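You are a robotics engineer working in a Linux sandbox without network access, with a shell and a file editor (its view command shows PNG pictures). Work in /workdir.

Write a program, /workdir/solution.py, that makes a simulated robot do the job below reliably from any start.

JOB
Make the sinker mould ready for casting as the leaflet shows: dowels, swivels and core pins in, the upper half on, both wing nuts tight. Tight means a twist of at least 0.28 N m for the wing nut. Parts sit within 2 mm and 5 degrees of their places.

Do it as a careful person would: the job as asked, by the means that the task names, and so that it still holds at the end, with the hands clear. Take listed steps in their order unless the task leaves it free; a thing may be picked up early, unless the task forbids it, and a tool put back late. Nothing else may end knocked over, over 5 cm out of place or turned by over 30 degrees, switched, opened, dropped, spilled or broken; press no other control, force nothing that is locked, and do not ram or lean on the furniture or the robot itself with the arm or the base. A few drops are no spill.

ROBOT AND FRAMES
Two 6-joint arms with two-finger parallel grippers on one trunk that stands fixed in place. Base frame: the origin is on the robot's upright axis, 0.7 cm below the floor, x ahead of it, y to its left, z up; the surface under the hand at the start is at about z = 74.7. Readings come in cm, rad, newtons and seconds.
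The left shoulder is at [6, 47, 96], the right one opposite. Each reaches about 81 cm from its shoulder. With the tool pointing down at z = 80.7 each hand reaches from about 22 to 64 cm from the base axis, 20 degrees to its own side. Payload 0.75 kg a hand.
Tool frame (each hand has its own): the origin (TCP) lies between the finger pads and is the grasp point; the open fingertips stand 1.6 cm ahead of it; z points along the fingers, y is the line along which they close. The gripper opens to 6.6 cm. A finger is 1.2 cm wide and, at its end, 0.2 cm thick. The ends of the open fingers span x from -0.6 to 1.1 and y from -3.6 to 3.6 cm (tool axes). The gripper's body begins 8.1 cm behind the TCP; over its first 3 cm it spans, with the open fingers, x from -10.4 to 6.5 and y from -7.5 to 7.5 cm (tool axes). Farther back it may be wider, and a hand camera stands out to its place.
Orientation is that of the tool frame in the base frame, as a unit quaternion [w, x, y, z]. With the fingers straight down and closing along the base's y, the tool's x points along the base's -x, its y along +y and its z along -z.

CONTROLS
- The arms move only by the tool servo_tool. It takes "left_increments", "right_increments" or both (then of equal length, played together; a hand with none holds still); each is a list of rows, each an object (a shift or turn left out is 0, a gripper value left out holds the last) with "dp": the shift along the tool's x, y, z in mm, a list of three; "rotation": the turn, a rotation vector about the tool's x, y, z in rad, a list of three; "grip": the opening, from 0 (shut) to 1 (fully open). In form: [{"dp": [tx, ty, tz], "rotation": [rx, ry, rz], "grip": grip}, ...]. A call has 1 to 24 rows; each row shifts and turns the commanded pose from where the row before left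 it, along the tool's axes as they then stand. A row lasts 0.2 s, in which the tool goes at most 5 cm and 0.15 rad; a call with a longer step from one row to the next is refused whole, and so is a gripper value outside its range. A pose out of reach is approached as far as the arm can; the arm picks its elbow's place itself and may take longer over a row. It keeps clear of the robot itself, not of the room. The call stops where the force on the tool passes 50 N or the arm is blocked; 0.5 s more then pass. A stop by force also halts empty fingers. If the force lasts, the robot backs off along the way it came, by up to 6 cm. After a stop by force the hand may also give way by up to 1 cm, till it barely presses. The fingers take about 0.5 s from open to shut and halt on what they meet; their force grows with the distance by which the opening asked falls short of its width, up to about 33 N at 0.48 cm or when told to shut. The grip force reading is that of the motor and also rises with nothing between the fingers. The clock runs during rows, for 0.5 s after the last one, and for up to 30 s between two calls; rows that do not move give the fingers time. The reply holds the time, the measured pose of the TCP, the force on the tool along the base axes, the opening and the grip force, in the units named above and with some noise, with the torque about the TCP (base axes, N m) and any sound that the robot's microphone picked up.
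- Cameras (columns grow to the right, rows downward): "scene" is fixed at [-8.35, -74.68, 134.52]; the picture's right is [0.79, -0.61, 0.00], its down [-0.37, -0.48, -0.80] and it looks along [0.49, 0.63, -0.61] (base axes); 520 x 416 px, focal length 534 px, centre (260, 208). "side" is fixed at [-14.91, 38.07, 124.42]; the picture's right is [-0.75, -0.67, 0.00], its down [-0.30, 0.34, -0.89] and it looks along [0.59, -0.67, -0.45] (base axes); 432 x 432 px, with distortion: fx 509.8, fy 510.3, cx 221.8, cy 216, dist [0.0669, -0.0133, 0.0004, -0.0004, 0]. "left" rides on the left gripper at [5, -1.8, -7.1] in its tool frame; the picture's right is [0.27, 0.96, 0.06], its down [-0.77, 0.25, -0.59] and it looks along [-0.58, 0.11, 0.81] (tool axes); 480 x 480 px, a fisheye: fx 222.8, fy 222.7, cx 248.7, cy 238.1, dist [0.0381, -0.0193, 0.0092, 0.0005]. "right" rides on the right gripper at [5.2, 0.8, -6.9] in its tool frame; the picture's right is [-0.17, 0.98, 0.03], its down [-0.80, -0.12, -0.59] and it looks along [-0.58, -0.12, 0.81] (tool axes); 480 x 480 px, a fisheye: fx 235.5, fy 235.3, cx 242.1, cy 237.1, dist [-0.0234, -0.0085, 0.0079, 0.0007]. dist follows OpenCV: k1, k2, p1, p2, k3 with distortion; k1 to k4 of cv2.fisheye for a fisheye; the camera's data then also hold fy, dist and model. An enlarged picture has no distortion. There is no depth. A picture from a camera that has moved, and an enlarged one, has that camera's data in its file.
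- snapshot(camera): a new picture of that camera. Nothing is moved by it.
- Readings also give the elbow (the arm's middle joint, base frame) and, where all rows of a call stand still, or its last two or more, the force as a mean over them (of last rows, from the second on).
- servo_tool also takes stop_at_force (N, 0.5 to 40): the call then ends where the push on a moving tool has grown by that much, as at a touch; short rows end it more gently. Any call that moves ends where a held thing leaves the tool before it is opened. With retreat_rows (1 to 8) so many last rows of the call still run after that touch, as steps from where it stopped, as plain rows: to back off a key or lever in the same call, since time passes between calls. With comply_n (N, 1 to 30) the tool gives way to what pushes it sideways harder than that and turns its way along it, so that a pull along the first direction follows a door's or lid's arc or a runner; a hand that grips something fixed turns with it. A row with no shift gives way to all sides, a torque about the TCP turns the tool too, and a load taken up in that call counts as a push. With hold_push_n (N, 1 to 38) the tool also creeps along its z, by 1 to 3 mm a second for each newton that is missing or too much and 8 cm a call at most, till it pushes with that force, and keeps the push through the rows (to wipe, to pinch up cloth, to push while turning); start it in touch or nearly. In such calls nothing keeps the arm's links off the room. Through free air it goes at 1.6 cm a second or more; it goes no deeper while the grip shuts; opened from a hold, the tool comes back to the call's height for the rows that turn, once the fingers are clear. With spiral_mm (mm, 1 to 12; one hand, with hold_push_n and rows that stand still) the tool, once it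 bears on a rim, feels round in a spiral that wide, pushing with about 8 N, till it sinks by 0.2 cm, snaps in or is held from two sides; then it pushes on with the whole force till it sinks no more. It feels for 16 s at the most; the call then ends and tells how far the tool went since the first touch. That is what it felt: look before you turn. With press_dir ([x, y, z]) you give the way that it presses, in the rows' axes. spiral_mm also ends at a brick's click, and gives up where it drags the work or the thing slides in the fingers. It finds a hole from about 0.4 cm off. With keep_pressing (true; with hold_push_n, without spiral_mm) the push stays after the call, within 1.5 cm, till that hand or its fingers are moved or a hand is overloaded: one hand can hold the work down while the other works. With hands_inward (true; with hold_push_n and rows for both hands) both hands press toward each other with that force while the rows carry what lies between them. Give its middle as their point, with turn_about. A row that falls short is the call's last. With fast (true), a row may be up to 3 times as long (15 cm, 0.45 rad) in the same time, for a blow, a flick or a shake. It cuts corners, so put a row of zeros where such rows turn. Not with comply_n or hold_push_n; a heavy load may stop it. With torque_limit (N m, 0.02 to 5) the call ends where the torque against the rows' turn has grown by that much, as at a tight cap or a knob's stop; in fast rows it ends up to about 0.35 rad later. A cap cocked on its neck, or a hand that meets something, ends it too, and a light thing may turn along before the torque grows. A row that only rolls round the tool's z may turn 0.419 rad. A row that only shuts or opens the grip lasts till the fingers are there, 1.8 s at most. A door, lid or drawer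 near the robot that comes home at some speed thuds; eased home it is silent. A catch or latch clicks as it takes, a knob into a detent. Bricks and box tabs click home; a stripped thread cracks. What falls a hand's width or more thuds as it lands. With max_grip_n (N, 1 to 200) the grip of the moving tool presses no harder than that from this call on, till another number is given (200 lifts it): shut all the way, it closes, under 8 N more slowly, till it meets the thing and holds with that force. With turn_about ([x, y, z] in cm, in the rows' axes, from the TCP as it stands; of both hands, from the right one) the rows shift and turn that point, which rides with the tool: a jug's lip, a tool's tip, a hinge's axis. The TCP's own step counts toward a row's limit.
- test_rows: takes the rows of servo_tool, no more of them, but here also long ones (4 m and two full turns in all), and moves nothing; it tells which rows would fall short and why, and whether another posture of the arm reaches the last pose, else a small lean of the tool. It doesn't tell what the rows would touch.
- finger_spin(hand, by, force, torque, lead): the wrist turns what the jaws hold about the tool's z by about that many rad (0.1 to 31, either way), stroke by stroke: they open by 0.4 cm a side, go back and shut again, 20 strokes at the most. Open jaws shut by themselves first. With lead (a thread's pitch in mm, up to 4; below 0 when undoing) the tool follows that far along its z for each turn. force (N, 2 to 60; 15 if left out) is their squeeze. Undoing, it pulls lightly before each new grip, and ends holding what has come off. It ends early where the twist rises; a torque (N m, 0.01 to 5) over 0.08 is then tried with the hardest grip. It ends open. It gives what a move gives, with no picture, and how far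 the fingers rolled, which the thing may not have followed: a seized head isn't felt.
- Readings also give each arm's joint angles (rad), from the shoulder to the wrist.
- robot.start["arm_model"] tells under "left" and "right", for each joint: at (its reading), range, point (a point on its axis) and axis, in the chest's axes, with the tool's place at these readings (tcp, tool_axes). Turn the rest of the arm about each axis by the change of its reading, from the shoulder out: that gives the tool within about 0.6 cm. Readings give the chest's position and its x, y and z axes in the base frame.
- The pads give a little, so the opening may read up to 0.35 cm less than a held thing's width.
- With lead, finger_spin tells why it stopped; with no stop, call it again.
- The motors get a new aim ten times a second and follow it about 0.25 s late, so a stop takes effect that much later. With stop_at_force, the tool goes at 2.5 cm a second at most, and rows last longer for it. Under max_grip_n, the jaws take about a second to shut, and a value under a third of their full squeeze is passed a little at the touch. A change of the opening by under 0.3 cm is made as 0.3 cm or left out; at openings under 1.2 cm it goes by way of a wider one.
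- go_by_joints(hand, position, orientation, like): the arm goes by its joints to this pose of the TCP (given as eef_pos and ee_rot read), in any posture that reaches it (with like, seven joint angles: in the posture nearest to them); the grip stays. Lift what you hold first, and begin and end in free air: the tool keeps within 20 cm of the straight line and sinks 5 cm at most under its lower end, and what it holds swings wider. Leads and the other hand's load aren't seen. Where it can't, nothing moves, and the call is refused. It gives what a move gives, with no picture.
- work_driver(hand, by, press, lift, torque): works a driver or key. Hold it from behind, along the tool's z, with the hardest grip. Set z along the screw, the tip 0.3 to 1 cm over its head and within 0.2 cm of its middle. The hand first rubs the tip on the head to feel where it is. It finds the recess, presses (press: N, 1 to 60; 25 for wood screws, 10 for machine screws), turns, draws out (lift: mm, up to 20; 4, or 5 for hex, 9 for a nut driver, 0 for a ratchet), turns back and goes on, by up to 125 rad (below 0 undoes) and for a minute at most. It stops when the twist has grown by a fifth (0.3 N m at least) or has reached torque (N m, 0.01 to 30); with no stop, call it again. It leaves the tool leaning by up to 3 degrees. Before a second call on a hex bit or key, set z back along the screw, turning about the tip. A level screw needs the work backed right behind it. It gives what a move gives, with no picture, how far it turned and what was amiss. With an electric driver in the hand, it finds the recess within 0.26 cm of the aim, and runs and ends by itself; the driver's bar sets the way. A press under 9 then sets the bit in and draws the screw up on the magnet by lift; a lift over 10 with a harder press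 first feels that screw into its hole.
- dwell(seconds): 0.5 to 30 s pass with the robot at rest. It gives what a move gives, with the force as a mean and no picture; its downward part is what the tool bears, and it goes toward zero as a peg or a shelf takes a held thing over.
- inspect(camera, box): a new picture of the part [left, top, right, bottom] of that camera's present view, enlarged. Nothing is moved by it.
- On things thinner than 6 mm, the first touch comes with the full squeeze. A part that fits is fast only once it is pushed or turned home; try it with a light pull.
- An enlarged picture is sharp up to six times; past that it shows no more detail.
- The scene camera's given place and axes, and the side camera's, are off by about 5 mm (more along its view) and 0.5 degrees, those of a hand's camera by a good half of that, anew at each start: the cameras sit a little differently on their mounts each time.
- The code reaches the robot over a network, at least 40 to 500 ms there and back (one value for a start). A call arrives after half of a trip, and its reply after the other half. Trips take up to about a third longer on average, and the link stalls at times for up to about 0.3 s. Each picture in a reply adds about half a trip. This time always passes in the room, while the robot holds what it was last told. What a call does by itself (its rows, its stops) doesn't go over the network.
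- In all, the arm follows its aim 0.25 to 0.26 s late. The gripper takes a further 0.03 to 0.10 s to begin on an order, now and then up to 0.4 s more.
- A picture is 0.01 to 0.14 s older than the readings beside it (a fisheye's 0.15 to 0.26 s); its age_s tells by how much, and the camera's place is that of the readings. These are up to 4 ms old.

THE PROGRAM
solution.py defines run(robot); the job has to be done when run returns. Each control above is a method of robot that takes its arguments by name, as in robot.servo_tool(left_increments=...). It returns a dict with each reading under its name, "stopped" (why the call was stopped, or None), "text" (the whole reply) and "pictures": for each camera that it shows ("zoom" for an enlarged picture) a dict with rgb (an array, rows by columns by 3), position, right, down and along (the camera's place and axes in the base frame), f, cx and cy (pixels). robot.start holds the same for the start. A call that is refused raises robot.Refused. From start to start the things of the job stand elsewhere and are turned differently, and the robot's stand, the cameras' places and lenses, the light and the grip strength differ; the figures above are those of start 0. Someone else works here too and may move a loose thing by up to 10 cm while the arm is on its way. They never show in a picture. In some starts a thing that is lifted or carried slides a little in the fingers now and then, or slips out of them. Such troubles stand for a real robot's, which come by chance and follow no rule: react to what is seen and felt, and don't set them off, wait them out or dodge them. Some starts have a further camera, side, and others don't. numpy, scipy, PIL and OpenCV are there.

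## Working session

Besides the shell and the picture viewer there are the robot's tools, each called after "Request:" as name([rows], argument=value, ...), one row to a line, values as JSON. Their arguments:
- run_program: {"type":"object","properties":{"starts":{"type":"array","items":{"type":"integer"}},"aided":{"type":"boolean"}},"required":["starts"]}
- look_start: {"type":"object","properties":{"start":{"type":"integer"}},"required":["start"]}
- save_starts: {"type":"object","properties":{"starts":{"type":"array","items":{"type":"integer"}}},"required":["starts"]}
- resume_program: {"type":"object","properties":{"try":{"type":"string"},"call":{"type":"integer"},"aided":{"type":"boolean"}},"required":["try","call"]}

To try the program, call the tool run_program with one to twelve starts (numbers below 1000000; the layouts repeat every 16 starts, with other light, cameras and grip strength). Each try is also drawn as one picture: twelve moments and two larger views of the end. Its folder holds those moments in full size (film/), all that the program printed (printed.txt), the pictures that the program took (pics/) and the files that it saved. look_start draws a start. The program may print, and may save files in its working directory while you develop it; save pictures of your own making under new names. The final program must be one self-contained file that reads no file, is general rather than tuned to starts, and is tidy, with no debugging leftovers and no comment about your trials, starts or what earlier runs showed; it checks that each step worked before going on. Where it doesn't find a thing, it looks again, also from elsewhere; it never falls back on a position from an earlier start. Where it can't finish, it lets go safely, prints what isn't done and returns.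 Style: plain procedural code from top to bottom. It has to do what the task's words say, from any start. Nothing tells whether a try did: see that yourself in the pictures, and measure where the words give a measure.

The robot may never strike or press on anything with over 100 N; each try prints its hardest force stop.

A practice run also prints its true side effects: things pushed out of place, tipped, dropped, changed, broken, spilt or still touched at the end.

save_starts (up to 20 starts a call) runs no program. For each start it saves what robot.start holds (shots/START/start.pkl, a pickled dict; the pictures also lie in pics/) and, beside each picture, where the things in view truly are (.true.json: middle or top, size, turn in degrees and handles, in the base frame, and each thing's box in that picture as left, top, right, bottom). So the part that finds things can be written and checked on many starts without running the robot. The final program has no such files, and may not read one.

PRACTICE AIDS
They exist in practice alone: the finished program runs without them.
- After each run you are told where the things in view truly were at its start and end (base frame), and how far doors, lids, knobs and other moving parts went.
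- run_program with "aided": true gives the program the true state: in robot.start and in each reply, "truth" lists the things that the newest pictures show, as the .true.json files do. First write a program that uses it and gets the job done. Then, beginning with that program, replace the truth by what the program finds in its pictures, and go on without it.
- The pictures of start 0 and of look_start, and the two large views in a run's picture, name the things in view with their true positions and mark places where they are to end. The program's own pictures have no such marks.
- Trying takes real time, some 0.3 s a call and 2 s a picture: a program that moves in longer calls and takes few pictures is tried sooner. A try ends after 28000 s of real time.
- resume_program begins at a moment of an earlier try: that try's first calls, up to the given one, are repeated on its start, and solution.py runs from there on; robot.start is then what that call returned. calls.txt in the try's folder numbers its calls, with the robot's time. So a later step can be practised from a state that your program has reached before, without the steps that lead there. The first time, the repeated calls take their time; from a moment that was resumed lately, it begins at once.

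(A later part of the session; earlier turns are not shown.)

```bash
cd /workdir && cat src/h_survey.py && cat src/l_main.py
```

```text
# ---------------------------------------------------------------- finding the parts

def floor(point):
    """The height of what a part lies on at this point."""
    x, y = abs(point[0]) / world.size, point[1] / world.size
    if x < 9.8 and abs(y) < 2.8:
        return LID * world.size * any(part.kind is world.lid and part.seat is not None for part in world.parts)
    return world.size * (PLATE if x < 11.6 and -5.8 < y < 3.2 else BENCH)


def ring(centre, radius):
    return arc(centre, radius, radius, 16)[:, :3]


def missing(kind):
    return len(kind.seats) - sum(part.kind is kind for part in world.parts)


def forget(part):
    world.parts, world.last_seen = [other for other in world.parts if other is not part], part.pose[:3, 3]


def hide_known(view, but=None):
    for pose in world.leaflet:
        cover(view, apply(pose, LEAFLET))
    for part in world.parts:
        for solid in part.kind.solids if part is not but else []:
            cover(view, apply(part.pose, solid))


def turned_in_place(pose, degrees):
    return np.array([nudged(pose, np.r_[0, 0, 0, UP * angle]) for angle in np.radians(degrees)])


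def has_colour(view, kind, pose):
    """Whether a part of a telling colour stands out by it from its surroundings."""
    if kind.colour is None:
        return True
    _, spots, normals, _ = trace(view, lambda eye: silhouette(eye, [kind.solids[0] / world.size], .2), pose)
    step = .22 * view.focal / norm(offset(view.pose, pose)[:3]) * normals
    inner, outer = np.log(sample(view.tones[0], np.array([spots + step, spots - step])))
    shown = in_view(view, spots)
    return ((inner - outer)[shown] @ kind.colour > .1).sum() > .65 * shown.sum()


def spot_part(view, kind, outline, pose, radius, swing=4):
    upright = kind is world.dowel and abs(pose[2, 2]) > .95
    poses = turned_in_place(pose, [0] if upright else np.arange(-swing, swing + 1, 4))
    pose, share = spot(view, outline, poses, radius, kind.cell, [1, 1, .01, .01, .01, .01 if upright else .2])
    return pose, share * (1 if has_colour(view, kind, pose) else .55)


def still_there(arm, part, outline, radius, swing, needed):
    """Look at a part where it should lie, give or take this radius and these degrees, and note its exact pose."""
    view = look(arm, corners(part.kind, part.pose, radius))
    pose, share = spot_part(view, part.kind, outline, part.pose, radius, swing)
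    print(' seen', part.kind.name, pose[:3, 3], offset(part.pose, pose), round(share, 2))  #DEV
    if share > needed:
        part.pose = pose
    return share > needed


def mould_in(view):
    """Where a picture shows the mould."""
    outline = closed_outline if floor(UP) else mould_outline
    pose, share = fit([view], outline, np.eye(4), [.15, .15, .08, .004, .004, .004], (8, 5, 3, 2, 2))
    print(' mould', offset(np.eye(4), pose), round(share, 2))  #DEV
    return pose if share > .55 else np.eye(4)


def mould_here(arm):
    """Where the mould shows from the arm's present posture, past the part that it holds."""
    view = look(arm, MOULD_CORNERS[4:] * world.size)
    for solid in arm.held.kind.solids:
        cover(view, apply(held_pose(arm), solid))
    return mould_in(view)


def side_view(arm, points, slanted):
    """A picture of these points, taken along the mould; if they are on it, the picture is placed by the mould."""
    any(go_look(arm, points.mean(0), distance, slanted, True) for distance in (19, 25, 32))
    view = look(arm, np.r_[points, ring(points.mean(0), 3.2)])
    if floor(points.mean(0)) > BENCH * world.size:
        view.pose = inv(mould_in(view)) @ view.pose
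    world.robot.note(view=view.n, pose=view.pose, size=world.size, hand=arm.hand, by='side')  #DEV
    return view


def pinpoint(arm, part):
    """Note the pose of a part that may lie anyhow, looking from above and from the side.  Tells whether it shows."""
    kind, region, spread = part.kind, corners(part.kind, part.pose, 1.5), np.array([.2, .2, .3, .15, .15, .15])
    above = side_view(arm, region, .1)
    found = [spot(above, kind.detail, turned_in_place(part.pose @ lean, np.arange(-20, 21, 4)), 1.2, kind.cell,
                  spread * [1, 1, .1, .3, .3, 1], 2) for lean in kind.leans]
    found = [pose for pose, share in found if share > .45 and has_colour(above, kind, pose)]
    side, best = found and side_view(arm, region, .7), (part.pose, 0.)
    for pose in found:
        raisings = [frame(cast(above, pose[:3, 3], height), rotvec(pose))
                    for height in pose[2, 3] + np.arange(-1, 2, .125)]
        guess = max(raisings, key=lambda guess: fit([side], kind.detail, guess, spread / 4, (6, 3))[1])
        pose, share = fit([above, side], kind.detail, guess, spread, (8, 5, 3, 2.5, 2.5))
        best = (pose, share) if share > best[1] + .03 else best
    print(' pinpoint', kind.name, best[0][:3, 3], offset(part.pose, best[0]), round(best[1], 2), len(found), tru(part, best[0], above))  #DEV
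    if best[1] > .5:
        part.pose = best[0]
    return best[1] > .5


def likely_poses(view, kind, centre, thorough):
    """Where a picture seems to show a part of this kind, the likeliest first."""
    ticks, rests, matches = [0] if kind is world.lid else [-6, -2, 2, 6], kind.rests + kind.fallen * thorough, []
    for place in centre + grid(ticks, ticks, [0]):
        place[2] = floor(place) if thorough else min(floor(place), PLATE * world.size)
        if kind is world.lid or (abs(edge_field(*top_view(view, place, 20, .2))) > .45).sum() > 8:
            for score, pose in search(view, kind.outline, frame(place) @ rests, 9.6 / len(ticks), kind.cell)[:3]:
                level = floor(pose[:3, 3]) if thorough else min(floor(pose[:3, 3]), PLATE * world.size)
                pose[:3, 3] = cast(view, pose[:3, 3], pose[2, 3] + level - place[2])
                matches.append((score * (1 if has_colour(view, kind, pose) else .55), pose))
    for seat in empty_seats(kind) if kind is world.nut and floor(UP) else []:
        matches += search(view, kind.outline, raised(seat, -.6) @ kind.rests, .4, kind.cell)[:1]
    return [pose for score, pose in sorted(matches, key=lambda match: -match[0])[:12] if score > .27]


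def close_in(point, distance, slanted):
    """Bring the nearest hand camera that can see this point over it.  Gives its arm."""
    return next((arm for arm in arms_for(point) if go_look(arm, point, distance, slanted)), None)


def scan(view, centre, thorough):
    """Find the missing parts within 8 cm of this point; on top of the mould too, if asked.  What seems to be one is
    looked at again from nearer by."""
    if not thorough:
        cover(view, MOULD_CORNERS[4:] * world.size)
    for kind in (world.lid, world.pin, world.nut, world.swivel, world.dowel):
        hide_known(view)
        checked, large = [], kind is world.lid
        for guess in likely_poses(view, kind, centre, thorough) if missing(kind) else []:
            pose, share = spot_part(view, kind, kind.outline, guess, .5)
            new = all(norm(offset(pose, other)) > .6 for other in checked)
            if missing(kind) and new and share > (.48 if thorough else .55):
                checked.append(pose)
                part = SimpleNamespace(kind=kind, pose=pose, seat=None)
                print('candidate', kind.name, round(share, 2))  #DEV
                arm = close_in(pose[:3, 3], 28 if large else 20, .35)
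                if arm and (still_there(arm, part, kind.outline, .8, 4, max(kind.sure, .72 * thorough))
                            or thorough and pinpoint(arm, part)):
                    world.parts.append(part)
                    hide_known(view)


def survey(near, thorough):
    """Look over the bench, from this point outward, until no part is missing; a second time from the side."""
    centres = grid(np.arange(-80, 81, 16), np.arange(-48, 49, 16), [0]) + [*near[:2], BENCH * world.size]
    centres = [centre for centre in centres if abs(centre[0]) < 48 and -36 < centre[1] < 18]
    for slanted in (0, .5):
        for centre in sorted(centres, key=lambda centre: norm(centre - near)):
            if not any(missing(kind) for kind in world.kinds):
                return
            arm = close_in(centre, 28, slanted)
            if arm:
                scan(look(arm, ring(centre, 14)), centre, thorough)


def bare_bench(part):
    """A map, in cells of 0.25 cm, of how far each place in front of the mould is from anything but bare bench.  If the
    part to be moved is the large upper half, its own place counts as bare."""
    points = grid(np.arange(-60, 60.1, .25), np.arange(-60, 60.1, .25), [BENCH * world.size]).reshape(481, 481, 3)
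    places, bare = points[..., :2], (distances(points, boxes_of(part)) < 1.6) & (part.kind is world.lid)
    for centre in grid([-14, 4, 22], [-15], [BENCH * world.size]):
        image, valid = top_view(look(close_in(centre, 30, 0), ring(centre, 16)), centre * UP, 240, .25)
        hue = image / image.mean(2, keepdims=True)
        bench = np.median(hue[valid & (abs(places - [4, -15]) < [18, 8]).all(2)], axis=0)
        bare |= (valid & (norm(places - centre[:2], axis=2) < 17) & (abs(edge_field(image, valid)) < .7)
                 & (abs(hue - bench).max(2) < .07))
    return cv2.distanceTransform(bare.astype(np.uint8), cv2.DIST_L2, 3) * .25


# ---------------------------------------------------------------- the job

# For each kind: how high over its seat it is brought, how it is put in, and how it is finished and checked.
STEPS = {'dowel': (3.6, put_dowel, drive_home), 'swivel': (2.6, lay_in, sits), 'core pin': (3, lay_in, sits),
         'upper half': (6, put_lid, closed), 'wing nut': (2, put_nut, tighten)}


def seat_under(part):
    """The empty seat at which a part is, if any."""
    return next((seat for seat in empty_seats(part.kind)
                 if norm(offset(seat, part.pose)[:2]) < .9 and offset(seat, part.pose)[2] < 3), None)


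def put_back(arm):
    """Put the held part down where it came from; or where it is, if it is nearly down or on the studs."""
    part, here = arm.held, held_pose(arm)[:3, 3]
    if here[2] < floor(here) + part.kind.rests[0][2, 3] + (STUD_TOP if part.kind is world.lid else 1.3):
        let_go(arm, 1)
    else:
        convey(arm, raised(part.pose, 3))
        set_down(arm, part.pose)


def recover():
    """After a mishap: take off any push, put back what is still held and get the hands clear."""
    for arm in world.arms:
        if arm.held and gap_now(arm) > .05:
            with suppress(Trouble):
                ease(arm)
                put_back(arm)
        if arm.held:
            arm.held.pose = held_pose(arm)
            if seat_under(arm.held) is None:
                forget(arm.held)
        arm.held, arm.tare = None, 0.
        if tool_now(arm)[2, 3] < 8:
            with suppress(Trouble):
                ease(arm)
                set_jaws(arm, gap_now(arm) + 1)
                lift(arm, 4)


def bring(part, seat, aside=False):
    """Take a part to its seat, or one leg of the way there."""
    kind, leg = part.kind, plan(part, seat, aside)
    arm, goal = leg.arm, raised(leg.end @ inv(leg.hold), -kind.drop * leg.final)
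    height, put, _ = STEPS[kind.name] if leg.final else (3, set_down, None)
    grasp(part, leg)
    if kind is world.lid:
        heave(arm, draw_in(arm, part, part.pose)[1], way_over(arm, raised(goal, height))[0, 2, 3] + 1)
    else:
        lift(arm, 3)
    check_hold(arm, leg.final)
    convey(arm, raised(goal, height))
    check_hold(arm, leg.final)
    put(arm, mould_here(arm) @ goal if leg.final and kind is not world.lid else goal)


def hemmed_in(kind):
    """A part for a later step that would be hard to take once this kind is in place."""
    real, rest = world.parts, [part for part in world.parts if part.kind is not kind]
    others = [part for part in rest if part.seat is None and norm(part.pose[:2, 3]) < 25]
    now = [taking(part, part.pose)[0].min() for part in others]
    world.parts = rest + [SimpleNamespace(kind=kind, pose=seat) for seat in kind.seats]
    later = [taking(part, part.pose)[0].min() for part in others]
    world.parts = real
    return next((part for part, before, after in zip(others, now, later) if after > before + 2), None)


def advance(kind):
    """Do the next thing toward having all parts of this kind in place."""
    survey(world.last_seen, True)
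    if not loose(kind):
        raise Stuck(f'no loose {kind.name} is to be seen')
    for part in loose(kind):
        seat = seat_under(part)
        if seat is not None and STEPS[kind.name][2](arms_for(seat[:3, 3])[0], part, seat):
            part.seat, part.pose = seat, part.pose if kind is world.nut else seat
            return
    hemmed = hemmed_in(kind)
    if hemmed:
        return bring(hemmed, hemmed.kind.seats[0], aside=True)
    for inner in (world.swivel, world.pin) if kind is world.lid else ():
        for part in world.parts:
            part.seat = None if part.kind is inner else part.seat
        fill(inner)
    bring(*pair_up(kind))


def fill(kind):
    """Put all parts of one kind in place."""
    for _ in range(10 + 6 * len(kind.seats)):
        if not empty_seats(kind):
            return
        checkpoint(kind.name[:3])  #DEV
        try:
            advance(kind)
        except (Trouble, world.robot.Refused) as trouble:
            print('Mishap:', trouble)
            recover()
    raise Stuck(f'not every {kind.name} is in place')


def prepare():
    find_mould()
    for arm in sorted(world.arms, key=lambda arm: norm(tool_now(arm)[:3, 3])):
        calibrate(arm)
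    make_kinds()
    find_leaflet()
    world.last_seen = np.array([6., -6, 0])
    checkpoint('cal')  #DEV
    survey(world.last_seen, False)


def run(robot):
    begin(robot)
    try:
        prepare()
        for kind in world.kinds:
            fill(kind)
        print('The mould is ready for casting.')
    except (Trouble, Stuck, robot.Refused) as trouble:
        print('Not done:', trouble)
    for arm in world.arms * 2:
        arm.opening = JAW
        with suppress(Trouble, robot.Refused):
            park(arm)
```

```bash
cd /workdir && cat src/g_kinds.py && cat src/j_hands.py
```

```text
# ---------------------------------------------------------------- the parts, their seats and the ways to hold them

TILTS = np.radians(np.r_[-51:-41:3, -36:37:6, 42:52:3])


def grips(width, opening, low, high, cost=0., places=((0, 0),), yaws=(0,), lying=np.eye(4), swings=(0,)):
    """Ways to pinch a part from above at these places, with the tool turned by these yaws and tilted about its
    closing line.  The fingertips reach down to `low`, and the part of the pads under `high` is centred on the place.
    The tool may come askew by `swings`, as the shutting pads turn the part.  Each way has the tool's pose on the part
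    before and after shutting, the width, the opening and a cost."""
    pad, found = finger(0, 0, np.linspace(0, 2, 21), 6), []
    for tilt in TILTS:
        points = apply(spin(1, np.pi + tilt), pad)
        rise = low * world.size - points[:, 2].min()
        tool = frame([-points[points[:, 2] + rise < high * world.size, 0].mean(), 0, rise]) @ spin(1, np.pi + tilt)
        for x, y in places:
            for yaw, swing in np.radians(grid(yaws, swings)):
                before, after = lying @ frame([x * world.size, y * world.size, 0]) @ spin(2, [yaw + swing, yaw]) @ tool
                found.append((before, after, width * world.size, min(opening * world.size, JAW), cost + tilt ** 2))
    return found


def headings(span, step):
    return spin(2, np.radians(np.arange(0, span, step)))


def make_kind(name, outline, solids, ways, turns, rests, leans, seats, fallen=(), drop=0., sure=.56, cell=.08,
              colour=None, detail=None):
    """`turns` map the part onto itself, `rests` and `fallen` are the ways it lies on a level top, and `leans` the
    angles about its x and y by which it may lie askew.  The hand has to fit with the part `drop` above its seat.  A
    part is taken to be there if the share `sure` of its outline shows."""
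    def sized(pose):
        return frame(pose[:3, 3] * world.size, rotvec(pose))
    before, after, widths, openings, costs = map(np.array, zip(*ways))
    return SimpleNamespace(
        name=name, outline=outline, detail=detail or outline, sure=sure, cell=cell, colour=colour,
        solids=[solid * world.size for solid in solids], turns=turns, leans=frame(turn=grid(*leans, [0])),
        grips=before, holds=after, widths=widths, openings=openings, costs=costs, drop=drop * world.size,
        rests=[sized(rest) for rest in rests], fallen=[sized(rest) for rest in fallen],
        seats=[sized(frame(seat)) for seat in seats])


def make_kinds():
    same, half, steps, askew = np.eye(4), spin(2, np.pi), headings(360, 15), [0, -.3, .3]
    world.dowel = make_kind(
        'dowel', dowel_outline, DOWEL,
        grips(.78, 1.8, .3, 1.3) + grips(.78, 1.8, -.28, .1, 1, [(.8, 0)], lying=spin(1, -np.pi / 2)),
        np.r_[steps, spin(0, np.pi) @ steps], [frame(UP * 1.5)], ([0], askew + [-.6, .6]),
        [[x, 1.9, 0] for x in (-7.3, 7.3)], raised(headings(180, 10) @ spin(1, np.pi / 2), .39),
        drop=.5, sure=.66, colour=[-1, 0, 0], detail=dowel_close_outline)
    world.swivel = make_kind(
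        'swivel', swivel_outline, BARREL + [grid([-.63, .63], [-2.2, 2.2], [-.1, .1])],
        grips(4.39, 5.1, -.33, .1) + grips(.87, 1.9, -.33, .1, .3, yaws=[90]) + grips(.87, 1.7, .03, .2, 3, yaws=[90])
        + grips(1.27, 2, -.33, .1, 2, [(0, 1.56)], [55, 72, 90, 108, 125])
        + grips(.87, 2.8, -.33, .1, 3, yaws=[90], swings=[-36, -18, 18, 36]),
        np.array([same, half, spin(0, np.pi), spin(1, np.pi)]), raised(headings(180, 7.5), .435),
        (askew, askew + [-.75, .75]), [[x, -1.9, 0] for x in (0, -5.8, 5.8)], drop=.38)
    world.pin = make_kind(
        'core pin', pin_outline, PIN,
        grips(1.4, 2.4, -.5, .1, yaws=[-90, 90]) + grips(1.4, 2, -.22, .1, .6, [(0, 0), (0, -1), (0, 1)], [-90, 90])
        + grips(.3, .8, -.35, .1, 3, [(0, 2.8)], [-90, 90])
        + grips(1.4, 3.4, -.5, .1, 3, yaws=[-90, 90], swings=[-36, -18, 18, 36]),
        spin(1, np.radians([0, -7, 7, -14, 14, -20, 20])), raised(headings(360, 5), .7),
        (askew + [-.15, .15], [0]), [[x, -4.39, 0] for x in (-2.9, 2.9)], colour=[1, -1, 0], detail=pin_ends_outline)
    world.lid = make_kind(
        'upper half', lid_outline, [grid([-9.8, 9.8], [-2.8, 2.8], [0, LID])],
        [way for x in (0, -1, 1, -2, 2) for way in grips(5.6, 8, .45, LID, .8 * abs(x), [(x, 0)], [0, 180])],
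        same[None], headings(360, 4), (askew, [0, -.1, .1]), [[0, 0, 0]], sure=.8, cell=.2)
    world.nut = make_kind(
        'wing nut', nut_outline, NUT,
        grips(1.65, 2.6, .15, .6) + grips(1.47, 2.2, .62, .9, .8) + grips(3.76, 4.7, 1, 1.9, .6, yaws=[90])
        + grips(1.65, 3.3, .15, .6, 2, yaws=[-40, -22, 22, 40]) + grips(.34, 1.3, 1.1, 1.8, 2.5, [(1.4, 0)], [0, 180])
        + grips(.34, 1.8, 1.2, 1.8, 3, [(1.4, 0)], [0, 180], swings=np.r_[-40:0:8, 8:41:8])
        + grips(3.76, 4.7, -.3, .1, 3, [(0, -1.45)], [-90, 90], spin(0, -np.pi / 2)),
        np.array([same, half]), headings(180, 7.5), (askew, askew), [[x, 0, STUD_TOP] for x in (-8.5, 8.5)],
        np.r_[raised(headings(360, 10) @ spin(0, 1.73), .84), raised(headings(360, 10) @ spin(0, 2.04), 1.06)])
    world.kinds = [world.dowel, world.swivel, world.pin, world.lid, world.nut]


# ---------------------------------------------------------------- taking a part and carrying it

def backed(tool, distance):
    """The tool pose drawn back upward, in the plane of its pads."""
    return frame(unit(UP - tool[:3, 1] * tool[2, 1]) * distance) @ tool


def lift(arm, height):
    goal = backed(tool_now(arm), height)
    for _ in range(3):
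        if tool_now(arm)[2, 3] < goal[2, 3] - .3 * height:
            glide(arm, goal, .8, 1)


def heave(arm, way, height):
    """Raise the upper half until the tool is this high.  The stretched arm can hold and lower it but not lift it, so it
    is drawn nearer until it comes up."""
    start = tool_now(arm)[2, 3]
    arm.tare = -5 * world.size ** 3
    for attempt in range(14):
        arm.lead = np.array([0, -.024, -.008, 0, 0, 0])
        glide(arm, frame(.8 * UP + 1.5 * min(attempt, 1) * way) @ tool_now(arm), rest=1, may_stall=True)
        print('  heave', tool_now(arm)[2, 3] - start, height - start, arm.aim - joints_now(arm))  #DEV
        if tool_now(arm)[2, 3] > start + (1.3 if attempt else .7):
            away = outward(arm, tool_now(arm)[:3, 3])
            high = frame(-np.clip(norm(away) / 2 - 20, 0, 4) * unit(away)) @ tool_now(arm)
            high[2, 3] = height
            glide(arm, high, rest=1, may_stall=True)
            if tool_now(arm)[2, 3] > .3 * start + .7 * height:
                return
    glide(arm, raised(tool_now(arm), start - tool_now(arm)[2, 3]), .5)
    raise Trouble('the upper half does not come up')


def approach(part, leg):
    """Bring the open hand over a part and look at it twice on the way; where something would hide it from there, look
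    from above beforehand.  Gives the tool pose for the grip."""
    arm, kind, relation = leg.arm, part.kind, inv(part.pose) @ leg.start
    sight = np.linspace(part.pose[:3, 3], (backed(leg.start, 2.4) @ arm.mount)[:3, 3], 30)[4:]
    hidden = distances(sight, obstacles(arm, part, bench=False)).min() < 0 and go_look(arm, part.pose[:3, 3], 20, .2)
    if not hidden:
        make_way(arm)
        arm.opening = JAW
        travel(arm, solve(arm, backed(leg.start, 5)), 2)
    if still_there(arm, part, kind.detail, 1.5, 84, .45):
        if norm(offset(leg.start, part.pose @ relation)[3:]) > .2:
            raise Trouble(f'the {kind.name} has turned')
        if hidden:
            travel(arm, solve(arm, backed(leg.start, 5)))
        glide(arm, backed(part.pose @ relation, 2.4), rest=4)
        if hidden or still_there(arm, part, kind.detail, .6, 4, .35):
            return part.pose @ relation
    forget(part)
    raise Trouble(f'the {kind.name} is not where it was')


def grasp(part, leg):
    """Shut the fingers on a part."""
    arm, kind, tool = leg.arm, part.kind, approach(part, leg)
    set_jaws(arm, leg.opening)
    settle(arm, backed(tool, 2.2), .15, .5, .03, .03, tries=6)
    glide(arm, backed(tool, .1), 1, 3)
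    settle(arm, tool, .09, .08, tries=8)
    error = inv(tool) @ tool_now(arm)
    if norm(error[:3, 3]) < .5:
        set_jaws(arm, 0)
    print(' gripped', gap_now(arm), round(leg.width, 2), error[:3, 3], offset(tool, tool_now(arm)))  #DEV
    if arm.opening or not max(.05, leg.width - .4) < gap_now(arm) < leg.width + .3:
        world.failed.append(leg.start)
        raise Trouble(f'the fingers missed the {kind.name}')
    arm.held, arm.focus = part, inv(leg.hold @ frame(error[:3, 3] * [1, 0, 1], rotvec(error) * [0, 1, 0]))
    part.pose = tool @ inv(leg.hold)


def unhidden(arm, focus):
    """The outline of the held part, less what is behind the fingers."""
    def outline(eye):
        edge = arm.held.kind.detail(eye)
        rays = edge[:, None, :3] + unit(eye - edge[:, None, :3]) * np.arange(.1, 6, .15)[:, None]
        x, y, z = np.moveaxis(apply(focus, rays * world.size), -1, 0)
        depth, thick = TIP - z, abs(y) - gap_now(arm) / 2
        hidden = ((depth > 0) & (abs(x - .35 + .13 * depth) < .52 + .33 * depth)
                  & (thick > .08) & (thick < .2 + .47 * depth)).any(1)
        return edge[:1] if hidden.all() else edge[~hidden]
    outline.__name__ = arm.held.kind.detail.__name__  #DEV
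    return outline


def hold_in(view, arm, tool):
    """How a picture shows the part in the fingers, and how surely; it may have slid down in them or turned."""
    changes = grid([0, .25, .5, .8, -.2], [0, -.25, .25], [0, -.15, .15, -.3, .3], [0, -.15, .15, -.3, .3])
    changes = changes[(changes != 0).sum(1) < 3] * [1, 1, *[.2 if arm.held.kind is world.lid else 1] * 2]
    doubts = (changes != 0) @ [.05, .08, .08, .1] + abs(changes) @ [.1, 0, .2, .2] + .03 * (changes[:, 0] < 0)
    best, counts = (0., arm.focus), []
    for index in np.argsort(doubts):
        if best[0] < .94 - doubts[index]:
            down, aside, tilt, yaw = changes[index]
            guess = raised(tool @ nudged(arm.focus, np.array([aside, 0, 0, 0, tilt, yaw])), -down)
            outline = unhidden(arm, inv(tool) @ guess)
            pose, share = fit([view], outline, guess, [.08, .06, .06, .03, .06, .04], axes=tool)
            counts.append(in_view(view, trace(view, outline, pose)[1]).sum() + 1)
            if not index: world.share0 = share  #DEV
            score = share * counts[-1] / counts[0] - doubts[index]
            best = max(best, (score, inv(tool) @ pose), key=lambda option: option[0])
    return best


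def check_hold(arm, exactly=True):
    """Check that the part is still in the fingers, and look how it sits in them."""
    kind = arm.held.kind
    if gap_now(arm) < .05:
        raise Trouble(f'the {kind.name} has slipped out')
    view = look(arm, corners(kind, held_pose(arm), .6), past_fingers=False)
    world.robot.note(guess=view.n, pose=held_pose(arm))  #DEV
    share, focus = hold_in(view, arm, tool_now(arm))
    print(' held', offset(arm.focus, focus), round(world.share0, 2), round(share, 2), gap_now(arm), 'w', offset(held_pose(arm), tool_now(arm) @ focus)[:3], tru(arm.held, tool_now(arm) @ focus, view))  #DEV
    world.robot.note(fit=view.n, outline=kind.detail.__name__, pose=tool_now(arm) @ focus, share=share + 1)  #DEV
    if share > .36:
        arm.focus = focus
    elif exactly or kind is world.lid:
        raise Trouble(f'the {kind.name} sits badly in the fingers')


def carry(arm, pose, pace=1.5):
    glide(arm, pose @ inv(arm.focus), pace, 3)


def way_over(arm, pose):
    """Tool poses that take the held part to this pose, no higher than need be over what is on the bench.  For the
    heavy upper half, no stretch of the way is uphill."""
    heavy, heights = arm.held.kind is world.lid, np.arange(20, -5, -.5)
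    poses = tool_at(arm, np.linspace(joints_now(arm), solve(arm, pose @ inv(arm.focus)), 33))
    load = apply(arm.focus, bulk(arm.held.kind))[::1 + heavy]
    points = swept(poses, np.r_[gripper(gap_now(arm), (0, 1.5, 3, 6)), load])
    boxes = obstacles(arm, arm.held) + [box(np.eye(4), [-99, -99, -9], [99, 99, (BENCH + CLUTTER) * world.size])]
    room = distances(points[:, None] + (heights - poses[:, 2, 3:])[..., None, None] * UP, boxes).min(2)
    needed = heights[np.argmax(room < 1.2 + 1.3 * heavy, axis=1)] + .5
    needed[[0, -1]] = poses[[0, -1], 2, 3]
    apart = norm(poses[:, None, :2, 3] - poses[:, :2, 3], axis=2)
    needed = (needed - .6 * np.maximum(apart - 1.5, 0)).max(1)
    poses[:, 2, 3] = np.maximum.accumulate(needed[::-1])[::-1] if heavy else needed
    return np.r_[poses, [pose @ inv(arm.focus)]]


def convey(arm, pose):
    way = np.clip(solve(arm, way_over(arm, pose)), JOINT_LOW - .1, JOINT_HIGH + .05)
    print(' convey', tool_at(arm, way)[::3, 2, 3].round(1))  #DEV
    arm.aim, arm.lead = arm.aim - arm.lead, np.zeros(6)
    if follow(arm, way, 2, 3):
        raise Trouble(f'the {arm.held.kind.name} has met something')


def let_go(arm, wider):
    arm.held.pose, arm.held, arm.tare = held_pose(arm), None, 0.
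    set_jaws(arm, gap_now(arm) + wider)
    lift(arm, 3.5)


def set_down(arm, pose):
    """Lower the held part onto the bench."""
    part = arm.held
    carry(arm, raised(pose, .6))
    carry(arm, raised(pose, -.05), .3)
    settle(arm, raised(pose, -.03), .5, .08, .04, .1, arm.focus, 5)
    let_go(arm, 1.2)
    part.pose = frame(offset(pose, part.pose)[:3] * [1, 1, 0]) @ pose
    if .7 < pose[2, 2] < .99:
        forget(part)
```

```bash
cd /workdir && cat src/k_put.py; cat tmp/p.py; cat off.py
```

```text
# ---------------------------------------------------------------- putting each kind of part in its place

def leaning(arm, point, tip, bend):
    """A pose for `tip` at this point, with the tool leaning outward just enough to leave the elbow bent."""
    away = outward(arm, point)
    for tilt in np.radians(np.arange(4, 50, 2)):
        pose = frame(point) @ spin(2, np.arctan2(away[1], away[0])) @ spin(1, np.pi - tilt)
        if solve(arm, raised(pose, 2) @ inv(tip))[2] > bend and solve(arm, pose @ inv(tip))[1] < 1.85 - bend:
            break
    return pose


def at_height(goal, pose):
    return raised(goal, pose[2, 3] - goal[2, 3])


def feel_in(arm, goal, end, depth, force):
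    """Sink the held part's `end` into a hole or onto a stud, to this depth or force.  Where it lands on the rim, lift
    it and try a little aside."""
    for aside in np.r_[np.zeros((2, 3)), ring(np.zeros(3), .13)[::4], ring(np.zeros(3), .22)[1::3]]:
        aim, focus = frame(aside) @ goal, arm.focus @ end
        glide(arm, raised(aim, .6) @ inv(focus))
        settle(arm, raised(aim, .3), .07, .2, .02, .1, focus)
        glide(arm, raised(aim, -.1) @ inv(focus), .4)
        for height in (-.15, -.45):
            settle(arm, raised(aim, height), .07, .12, .03, .1, focus, 4)
        for push in range(4, force + 4, 3):
            sunk = goal[2, 3] - (tool_now(arm) @ focus)[2, 3]
            if sunk > depth or push > force or bearing(arm) > (force if sunk > .15 else 13):
                break
            press(arm, raised(aim, -sunk - .1), push, focus)
        if sunk > .24:
            return
        ease(arm)
        lift(arm, 2.2)
        check_hold(arm)
    raise Trouble(f'the {arm.held.kind.name} does not go in')


def push_down(arm, top):
    """Push a dowel down with the shut fingertips until it sinks no more, unless they slide off it."""
    tip = frame([.5, 0, TIP])
    aim = leaning(arm, top, tip, .82)
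    arm.opening = 0
    travel(arm, solve(arm, raised(aim, 1.5) @ inv(tip)))
    glide(arm, raised(aim, .6) @ inv(tip))
    settle(arm, raised(aim, .5), .09, .25, .03, .1, tip)
    glide(arm, raised(aim, -.1) @ inv(tip), .4)
    force = 8
    for _ in range(12):
        before = tool_now(arm) @ tip
        now = press(arm, raised(at_height(aim, before), -.05), force, tip)
        if norm(offset(now, aim)[:2]) > .5 or not 1.1 < now[2, 3] < top[2] + .6:
            break
        if bearing(arm) > 27:
            firm = bearing(arm) > 35
            if sway(arm, 7, tip) or firm and (tool_now(arm) @ tip)[2, 3] > before[2, 3] - .05:
                break
        force = min(force + np.clip(.5 * (38 - bearing(arm)), -2, 12 if force < 28 else 3), 46)
    ease(arm)
    lift(arm, 3)


def put_dowel(arm, goal):
    """Start a dowel in its hole with the fingers round it."""
    feel_in(arm, goal, frame(-UP * 1.5 * world.size * np.sign(goal[2, 2])), .9, 20)
    ease(arm)
    let_go(arm, 1)


def dowel_top(arm, hole, slants):
    """Look from above and from the side where the top of a dowel stands over its hole; None if none shows."""
    views = [side_view(arm, grid([-1, 1], [-1, 1], [0, 3]) + hole, slanted) for slanted in slants]
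    half = 1.5 * world.size * UP
    first, _ = spot(views[0], dowel_top_outline, [frame(hole + .5 * UP)], .55, .05, [.2, .2, .01, .01, .01, .01])
    tops = [cast(views[0], apply(first, half), height) for height in np.arange(1.4, 3, .15)]
    pose, share = max((fit(views, dowel_top_outline, frame(top, np.cross(UP, unit(top - hole))) @ frame(-half),
                           [.1, .1, .3, .04, .04, .01]) for top in tops), key=lambda found: found[1])
    print(' top', apply(pose, half) - hole, round(share, 2), (apply(pose, half)[2] - DOWEL_TOP * world.size).round(2), tru(SimpleNamespace(kind=world.dowel), pose, views[1]))  #DEV
    return apply(pose, half) if share > .45 else None


def drive_home(arm, part, seat):
    """Push a dowel that stands in its hole until it is seen to be home."""
    for attempt in range(5):
        tops = (dowel_top(arm, seat[:3, 3], slants) for slants in ((.1, .8), (.25, .65), (0, .5)))
        top = next((top for top in tops if top is not None), None)
        if top is None:
            forget(part)
            break
        if attempt and top[2] < DOWEL_TOP * world.size + .08 + .02 * attempt:
            return True
        push_down(arm, top)
    raise Trouble('the dowel is not home')


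def lay_in(arm, goal):
    """Lay a swivel or a core pin into its groove, as deep as the fingers may go.  A swivel has to be right over the
    groove, or it rolls off its edge.  A pin comes down with its handle well in front of the mould."""
    front = np.array([0, -1., 0]) * (arm.held.kind is world.pin)
    ahead, aim, boxes = frame(.33 * front) @ goal, frame(.09 * front) @ goal, obstacles(arm, arm.held)

    def fits(height, wider):
        fingers = gripper(gap_now(arm) + wider, (0, .5, 1, 2, 3), 3)
        return distances(apply(raised(aim, height) @ inv(arm.focus), fingers), boxes).min() > .03

    for lenience in (1, 1.3, 1.8, 2.5):
        drop = next((height for height in np.arange(0, .56, .04) if fits(height, .2)), .56)
        wider = next((wider for wider in (1.4, 1.2, 1, .85) if fits(drop + .04, wider)), .7)
        carry(arm, raised(ahead, 1.1))
        settle(arm, raised(ahead, .85), .07, .15, .02, .012, arm.focus)
        carry(arm, raised(ahead, .6 * drop + .1), .4)
        across = np.array([.06, .045] if front.any() else [.028, .06])
        if settle(arm, raised(aim, .02 + drop), across * lenience, .08 * lenience, .03, .015, arm.focus):
            print(' release', offset(goal, held_pose(arm)), drop, wider)  #DEV
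            return let_go(arm, wider)
        ease(arm)
        lift(arm, 2.5)
        check_hold(arm)
    raise Trouble(f'the {arm.held.kind.name} does not go into its groove')


def sits(arm, part, seat):
    """Look whether a swivel or a core pin sits in its groove, a pin with its handle clear of where the upper half comes
    down.  One that is not to be seen near it is forgotten."""
    kind = part.kind
    part.pose = min(part.pose @ kind.turns, key=lambda pose: norm(rotvec(pose)))
    if not pinpoint(arm, part):
        forget(part)
        raise Trouble(f'the {kind.name} is not in its groove')
    error = offset(seat, part.pose) * [1, 1, .6, 1, .6 * (kind is world.swivel), 1]
    print(' sits', kind.name, offset(seat, part.pose))  #DEV
    aside = abs(corners(kind, part.pose) - corners(kind, seat))[:, 0].max()
    return aside < .22 and norm(error[:3]) < .16 and norm(error[3:]) < .08 and (kind is world.swivel or error[1] < .035)


def put_lid(arm, goal):
    """Lower the upper half over studs and dowels.  Where it comes to rest on them, rub it to and fro until it drops."""
    top = STUD_TOP * world.size
    arm.tare += bearing(arm)
    carry(arm, raised(goal, top + .8))
    check_hold(arm)
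    settle(arm, raised(goal, top + .3), .07, .25, .008, .005, arm.focus, 8)
    rubs = 0
    for _ in range(30):
        height = held_pose(arm)[2, 3]
        carry(arm, raised(goal, height - .5), .3)
        print('  down', offset(goal, held_pose(arm)), F(arm))  #DEV
        if bearing(arm) > 3.5 and held_pose(arm)[2, 3] > height - .25:
            height = held_pose(arm)[2, 3]
            if height < .25 or height < .8 and rubs > 8:
                break
            stroke = apply(spin(2, np.pi / 2 * rubs + np.pi / 4 * (rubs // 2)), [.3 + .02 * rubs, 0, 0])
            rub(arm, frame(np.outer([1, -1, 1, -1, 0], stroke)) @ raised(goal, height), 3, arm.focus)
            check_hold(arm)
            rubs += 1
    ease(arm)
    let_go(arm, 1.5)


def closed(arm, part, seat):
    """Look whether the upper half is down on the lower one."""
    go_look(arm, UP, 26, .6)
    view = look(arm, corners(world.lid, seat, 1))
    part.pose, share = fit([view], lid_outline, part.pose, [.1, .1, .3, .05, .05, .02])
    print(' lid', offset(seat, part.pose), round(share, 2))  #DEV
    if share < .6 or part.pose[2, 3] > .2:
        raise Trouble('the upper half is not down')
    return True


def put_nut(arm, goal):
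    """Set a wing nut on its stud and start it on the thread."""
    feel_in(arm, goal, np.eye(4), .45, 8)
    turn = at_height(goal, held_pose(arm)) @ spin(2, -np.linspace(0, 2 * FIRST_TURN, 17))
    efforts = effort(arm, arm.held, raised(turn, .4) @ inv(arm.focus), np.full(17, gap_now(arm) + .6))
    rub(arm, turn[:max(8, np.minimum.accumulate(efforts < 2).sum())], 2, arm.focus, 1)
    ease(arm)
    let_go(arm, 1)


def see_nut(arm, part, stud):
    """Look how a wing nut stands on its stud."""
    place = [*stud[:2], part.pose[2, 3]]
    view = look(arm, grid([-2.2, 2.2], [-2.2, 2.2], [-.5, 2.3]) + place)
    pose, share = spot(view, nut_outline, frame(place) @ headings(180, 6), .4, .08, [.06, .06, .3, .01, .01, .2])
    print(' nut', pose[:3, 3] - [*stud[:2], 0], round(np.degrees(yaw_of(pose))), round(share, 2))  #DEV
    if share > .45:
        part.pose = frame([*stud[:2], max((pose[2, 3] + place[2]) / 2, LID * world.size)], UP * yaw_of(pose))
    return share > .45


def twist_now(arm, stud):
    """The torque with which the hand turns about this stud, clockwise from above."""
    force, moment = (arm.base[:3, :3] @ world.reply[arm.hand + name] for name in ('_wrist_force', '_moment'))
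    return (moment + np.cross(tool_now(arm)[:3, 3] - stud, force) / 100)[2]


def back_off(arm, stud):
    """Roll the jaws back off the wings in small steps.  Tells whether they got clear without meeting the other side."""
    for _ in range(3 + int(max(twist_now(arm, stud), 0) / .2)):
        roll(arm, -.08, .05)
        print('  back', joints_now(arm)[5], F(arm), round(twist_now(arm, stud), 2), gap_now(arm))  #DEV
        if twist_now(arm, stud) < -.13:
            roll(arm, .1, .05)
            return False
    return True


def tighten(arm, part, seat):
    """Run a wing nut down, half a turn a stroke, with the jaws loosely astride its wings, so that the tool may lean.
    Tells whether it came tight, rather than spinning on top of the thread."""
    stud, hub, needed = seat[:3, 3], frame([0, 0, TIP - .4]), TIGHT
    aim = leaning(arm, stud + UP, hub, .65)

    def posture(height):
        joints = solve(arm, raised(aim, part.pose[2, 3] + 1.1 * world.size + height - aim[2, 3]) @ inv(hub))
        return np.r_[joints[:5], joints_now(arm)[5]]

    def astride():
        return norm(offset(tool_at(arm, posture(0)) @ hub, tool_now(arm) @ hub)[:3]) < .85

    make_way(arm)
    arm.opening = 2.15 * world.size
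    travel(arm, posture(2.6), 1)
    for stroke in range(30):
        if not see_nut(arm, part, stud):
            roll(arm, -np.sign(arm.sign * joints_now(arm)[5]))
            if not see_nut(arm, part, stud):
                forget(part)
                raise Trouble('the wing nut is not on its stud')
        if stroke > 6 and part.pose[2, 3] > stud[2] - .6:
            return False
        wing, angle = tool_now(arm)[:3, :3].T @ part.pose[:3, 0], arm.sign * joints_now(arm)[5]
        start = (angle + np.arctan2(wing[1], wing[0]) + 2.9) % np.pi - 2.9
        low = part.pose[2, 3] < LID * world.size + .25
        roll(arm, start - angle)
        follow(arm, np.array([posture(1.3), posture(0)]), 1)
        settle(arm, tool_at(arm, posture(0)) @ hub, .25, .22, .05, .2, hub, 5)
        resists = roll(arm, 2.9 - start, .1 if low else .4, torque_limit=.2) or twist_now(arm, stud) > .2
        print('  rolled', round(start, 2), joints_now(arm)[5], offset(tool_at(arm, posture(0)) @ hub, tool_now(arm) @ hub)[:3], F(arm), gap_now(arm))  #DEV
        while resists and astride() and twist_now(arm, stud) < needed and arm.sign * arm.aim[5] < 2.85:
            if roll(arm, .15, .05):
                break
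            print('  twist', joints_now(arm)[5], offset(tool_at(arm, posture(0)) @ hub, tool_now(arm) @ hub)[:3], F(arm), round(twist_now(arm, stud), 2), gap_now(arm))  #DEV
        tight = low and twist_now(arm, stud) >= needed
        if low and resists:
            tight, needed = back_off(arm, stud) and tight, max(needed - .04, .43)
        elif roll(arm, -.7):
            roll(arm, -.2)
        follow(arm, np.array([posture(1.3), posture(2.6)]), 1.5, 1)
        if tight:
            return True
        part.pose[2, 3] -= .06
    raise Trouble('the wing nut does not come tight')


import sys; sys.path.insert(0,'/workdir')
from off import *
import glob,os
np.set_printoptions(precision=2,linewidth=250)
sr=sol.stud_room
for r,n,tag in (('047/104',396,'swi'),('047/104',120,'dow'),('045/56',298,'swi'),('044/40',324,'swi')):
    load(r,n,tag); world.failed=[]
    h=[p for p in world.parts if p.kind is world.swivel and p.pose[1,3]>3][0]
    arm=[a for a in world.arms if a.hand=='left'][0]
    print(r,world.size.round(3), h.pose[:3,3], np.degrees(yaw_of(h.pose)), outward(arm,h.pose[:3,3]), norm(outward(arm,h.pose[:3,3])).round(1))
    sol.stud_room=lambda p,o: 9+0*o
    k=h.kind; P=((h.pose@k.turns)[:,None]@k.grips).reshape(-1,4,4); O=np.resize(k.openings,len(P))
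    c=effort(arm,h,P,O); sol.stud_room=sr
    for i in np.argsort(c)[:8]:
        if c[i]<99: print('  ',round(c[i],1), np.resize(k.widths,len(P))[i].round(2), np.degrees(np.arccos(-P[i,2,2])).round(), solve(arm,P[i]), sr(P[i:i+1],O[i:i+1]), apply(inv(P[i]),np.array([-8.5,0,3.13])*world.size), distances(swept(P[i:i+1],BODY),obstacles(arm,h)).min().round(2))
"""offline: load a checkpoint"""
import pickle,glob,numpy as np
from sol import *
np.set_printoptions(precision=2,suppress=True,linewidth=200)
def load(r,n,tag='*'):
    import dev
    d0='runs/'+r.replace('/','_start')
    f=glob.glob(f'{d0}/ck_{n}_{tag}.pkl')[0]; d=pickle.load(open(f,'rb'))
    rep=[e[3] for e in dev.load(d0) if e[1]=='servo_tool' and e[0]<=n and 'refused' not in e[3]][-1]
    world.__dict__.update(d,reply=rep); make_kinds()
    world.parts=[SimpleNamespace(**dict(p,kind=[k for k in world.kinds if k.name==p['kind']][0])) for p in d['saved']]
    for p in world.parts: p.seat=None if p.seat is None else p.kind.seats[p.seat]
import sol
def _bare(part):
    P=grid(np.arange(-240, 241), np.arange(-240, 241)).reshape(481, 481, 2) * .25
    b=(abs(P-[4,-15])<[32,16]).all(2)&(apply(inv(world.base),np.dstack([P,0*P[...,:1]]))[...,0]>22)
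    return cv2.distanceTransform(b.astype(np.uint8), cv2.DIST_L2, 3) * .25
sol.bare_bench=_bare
```

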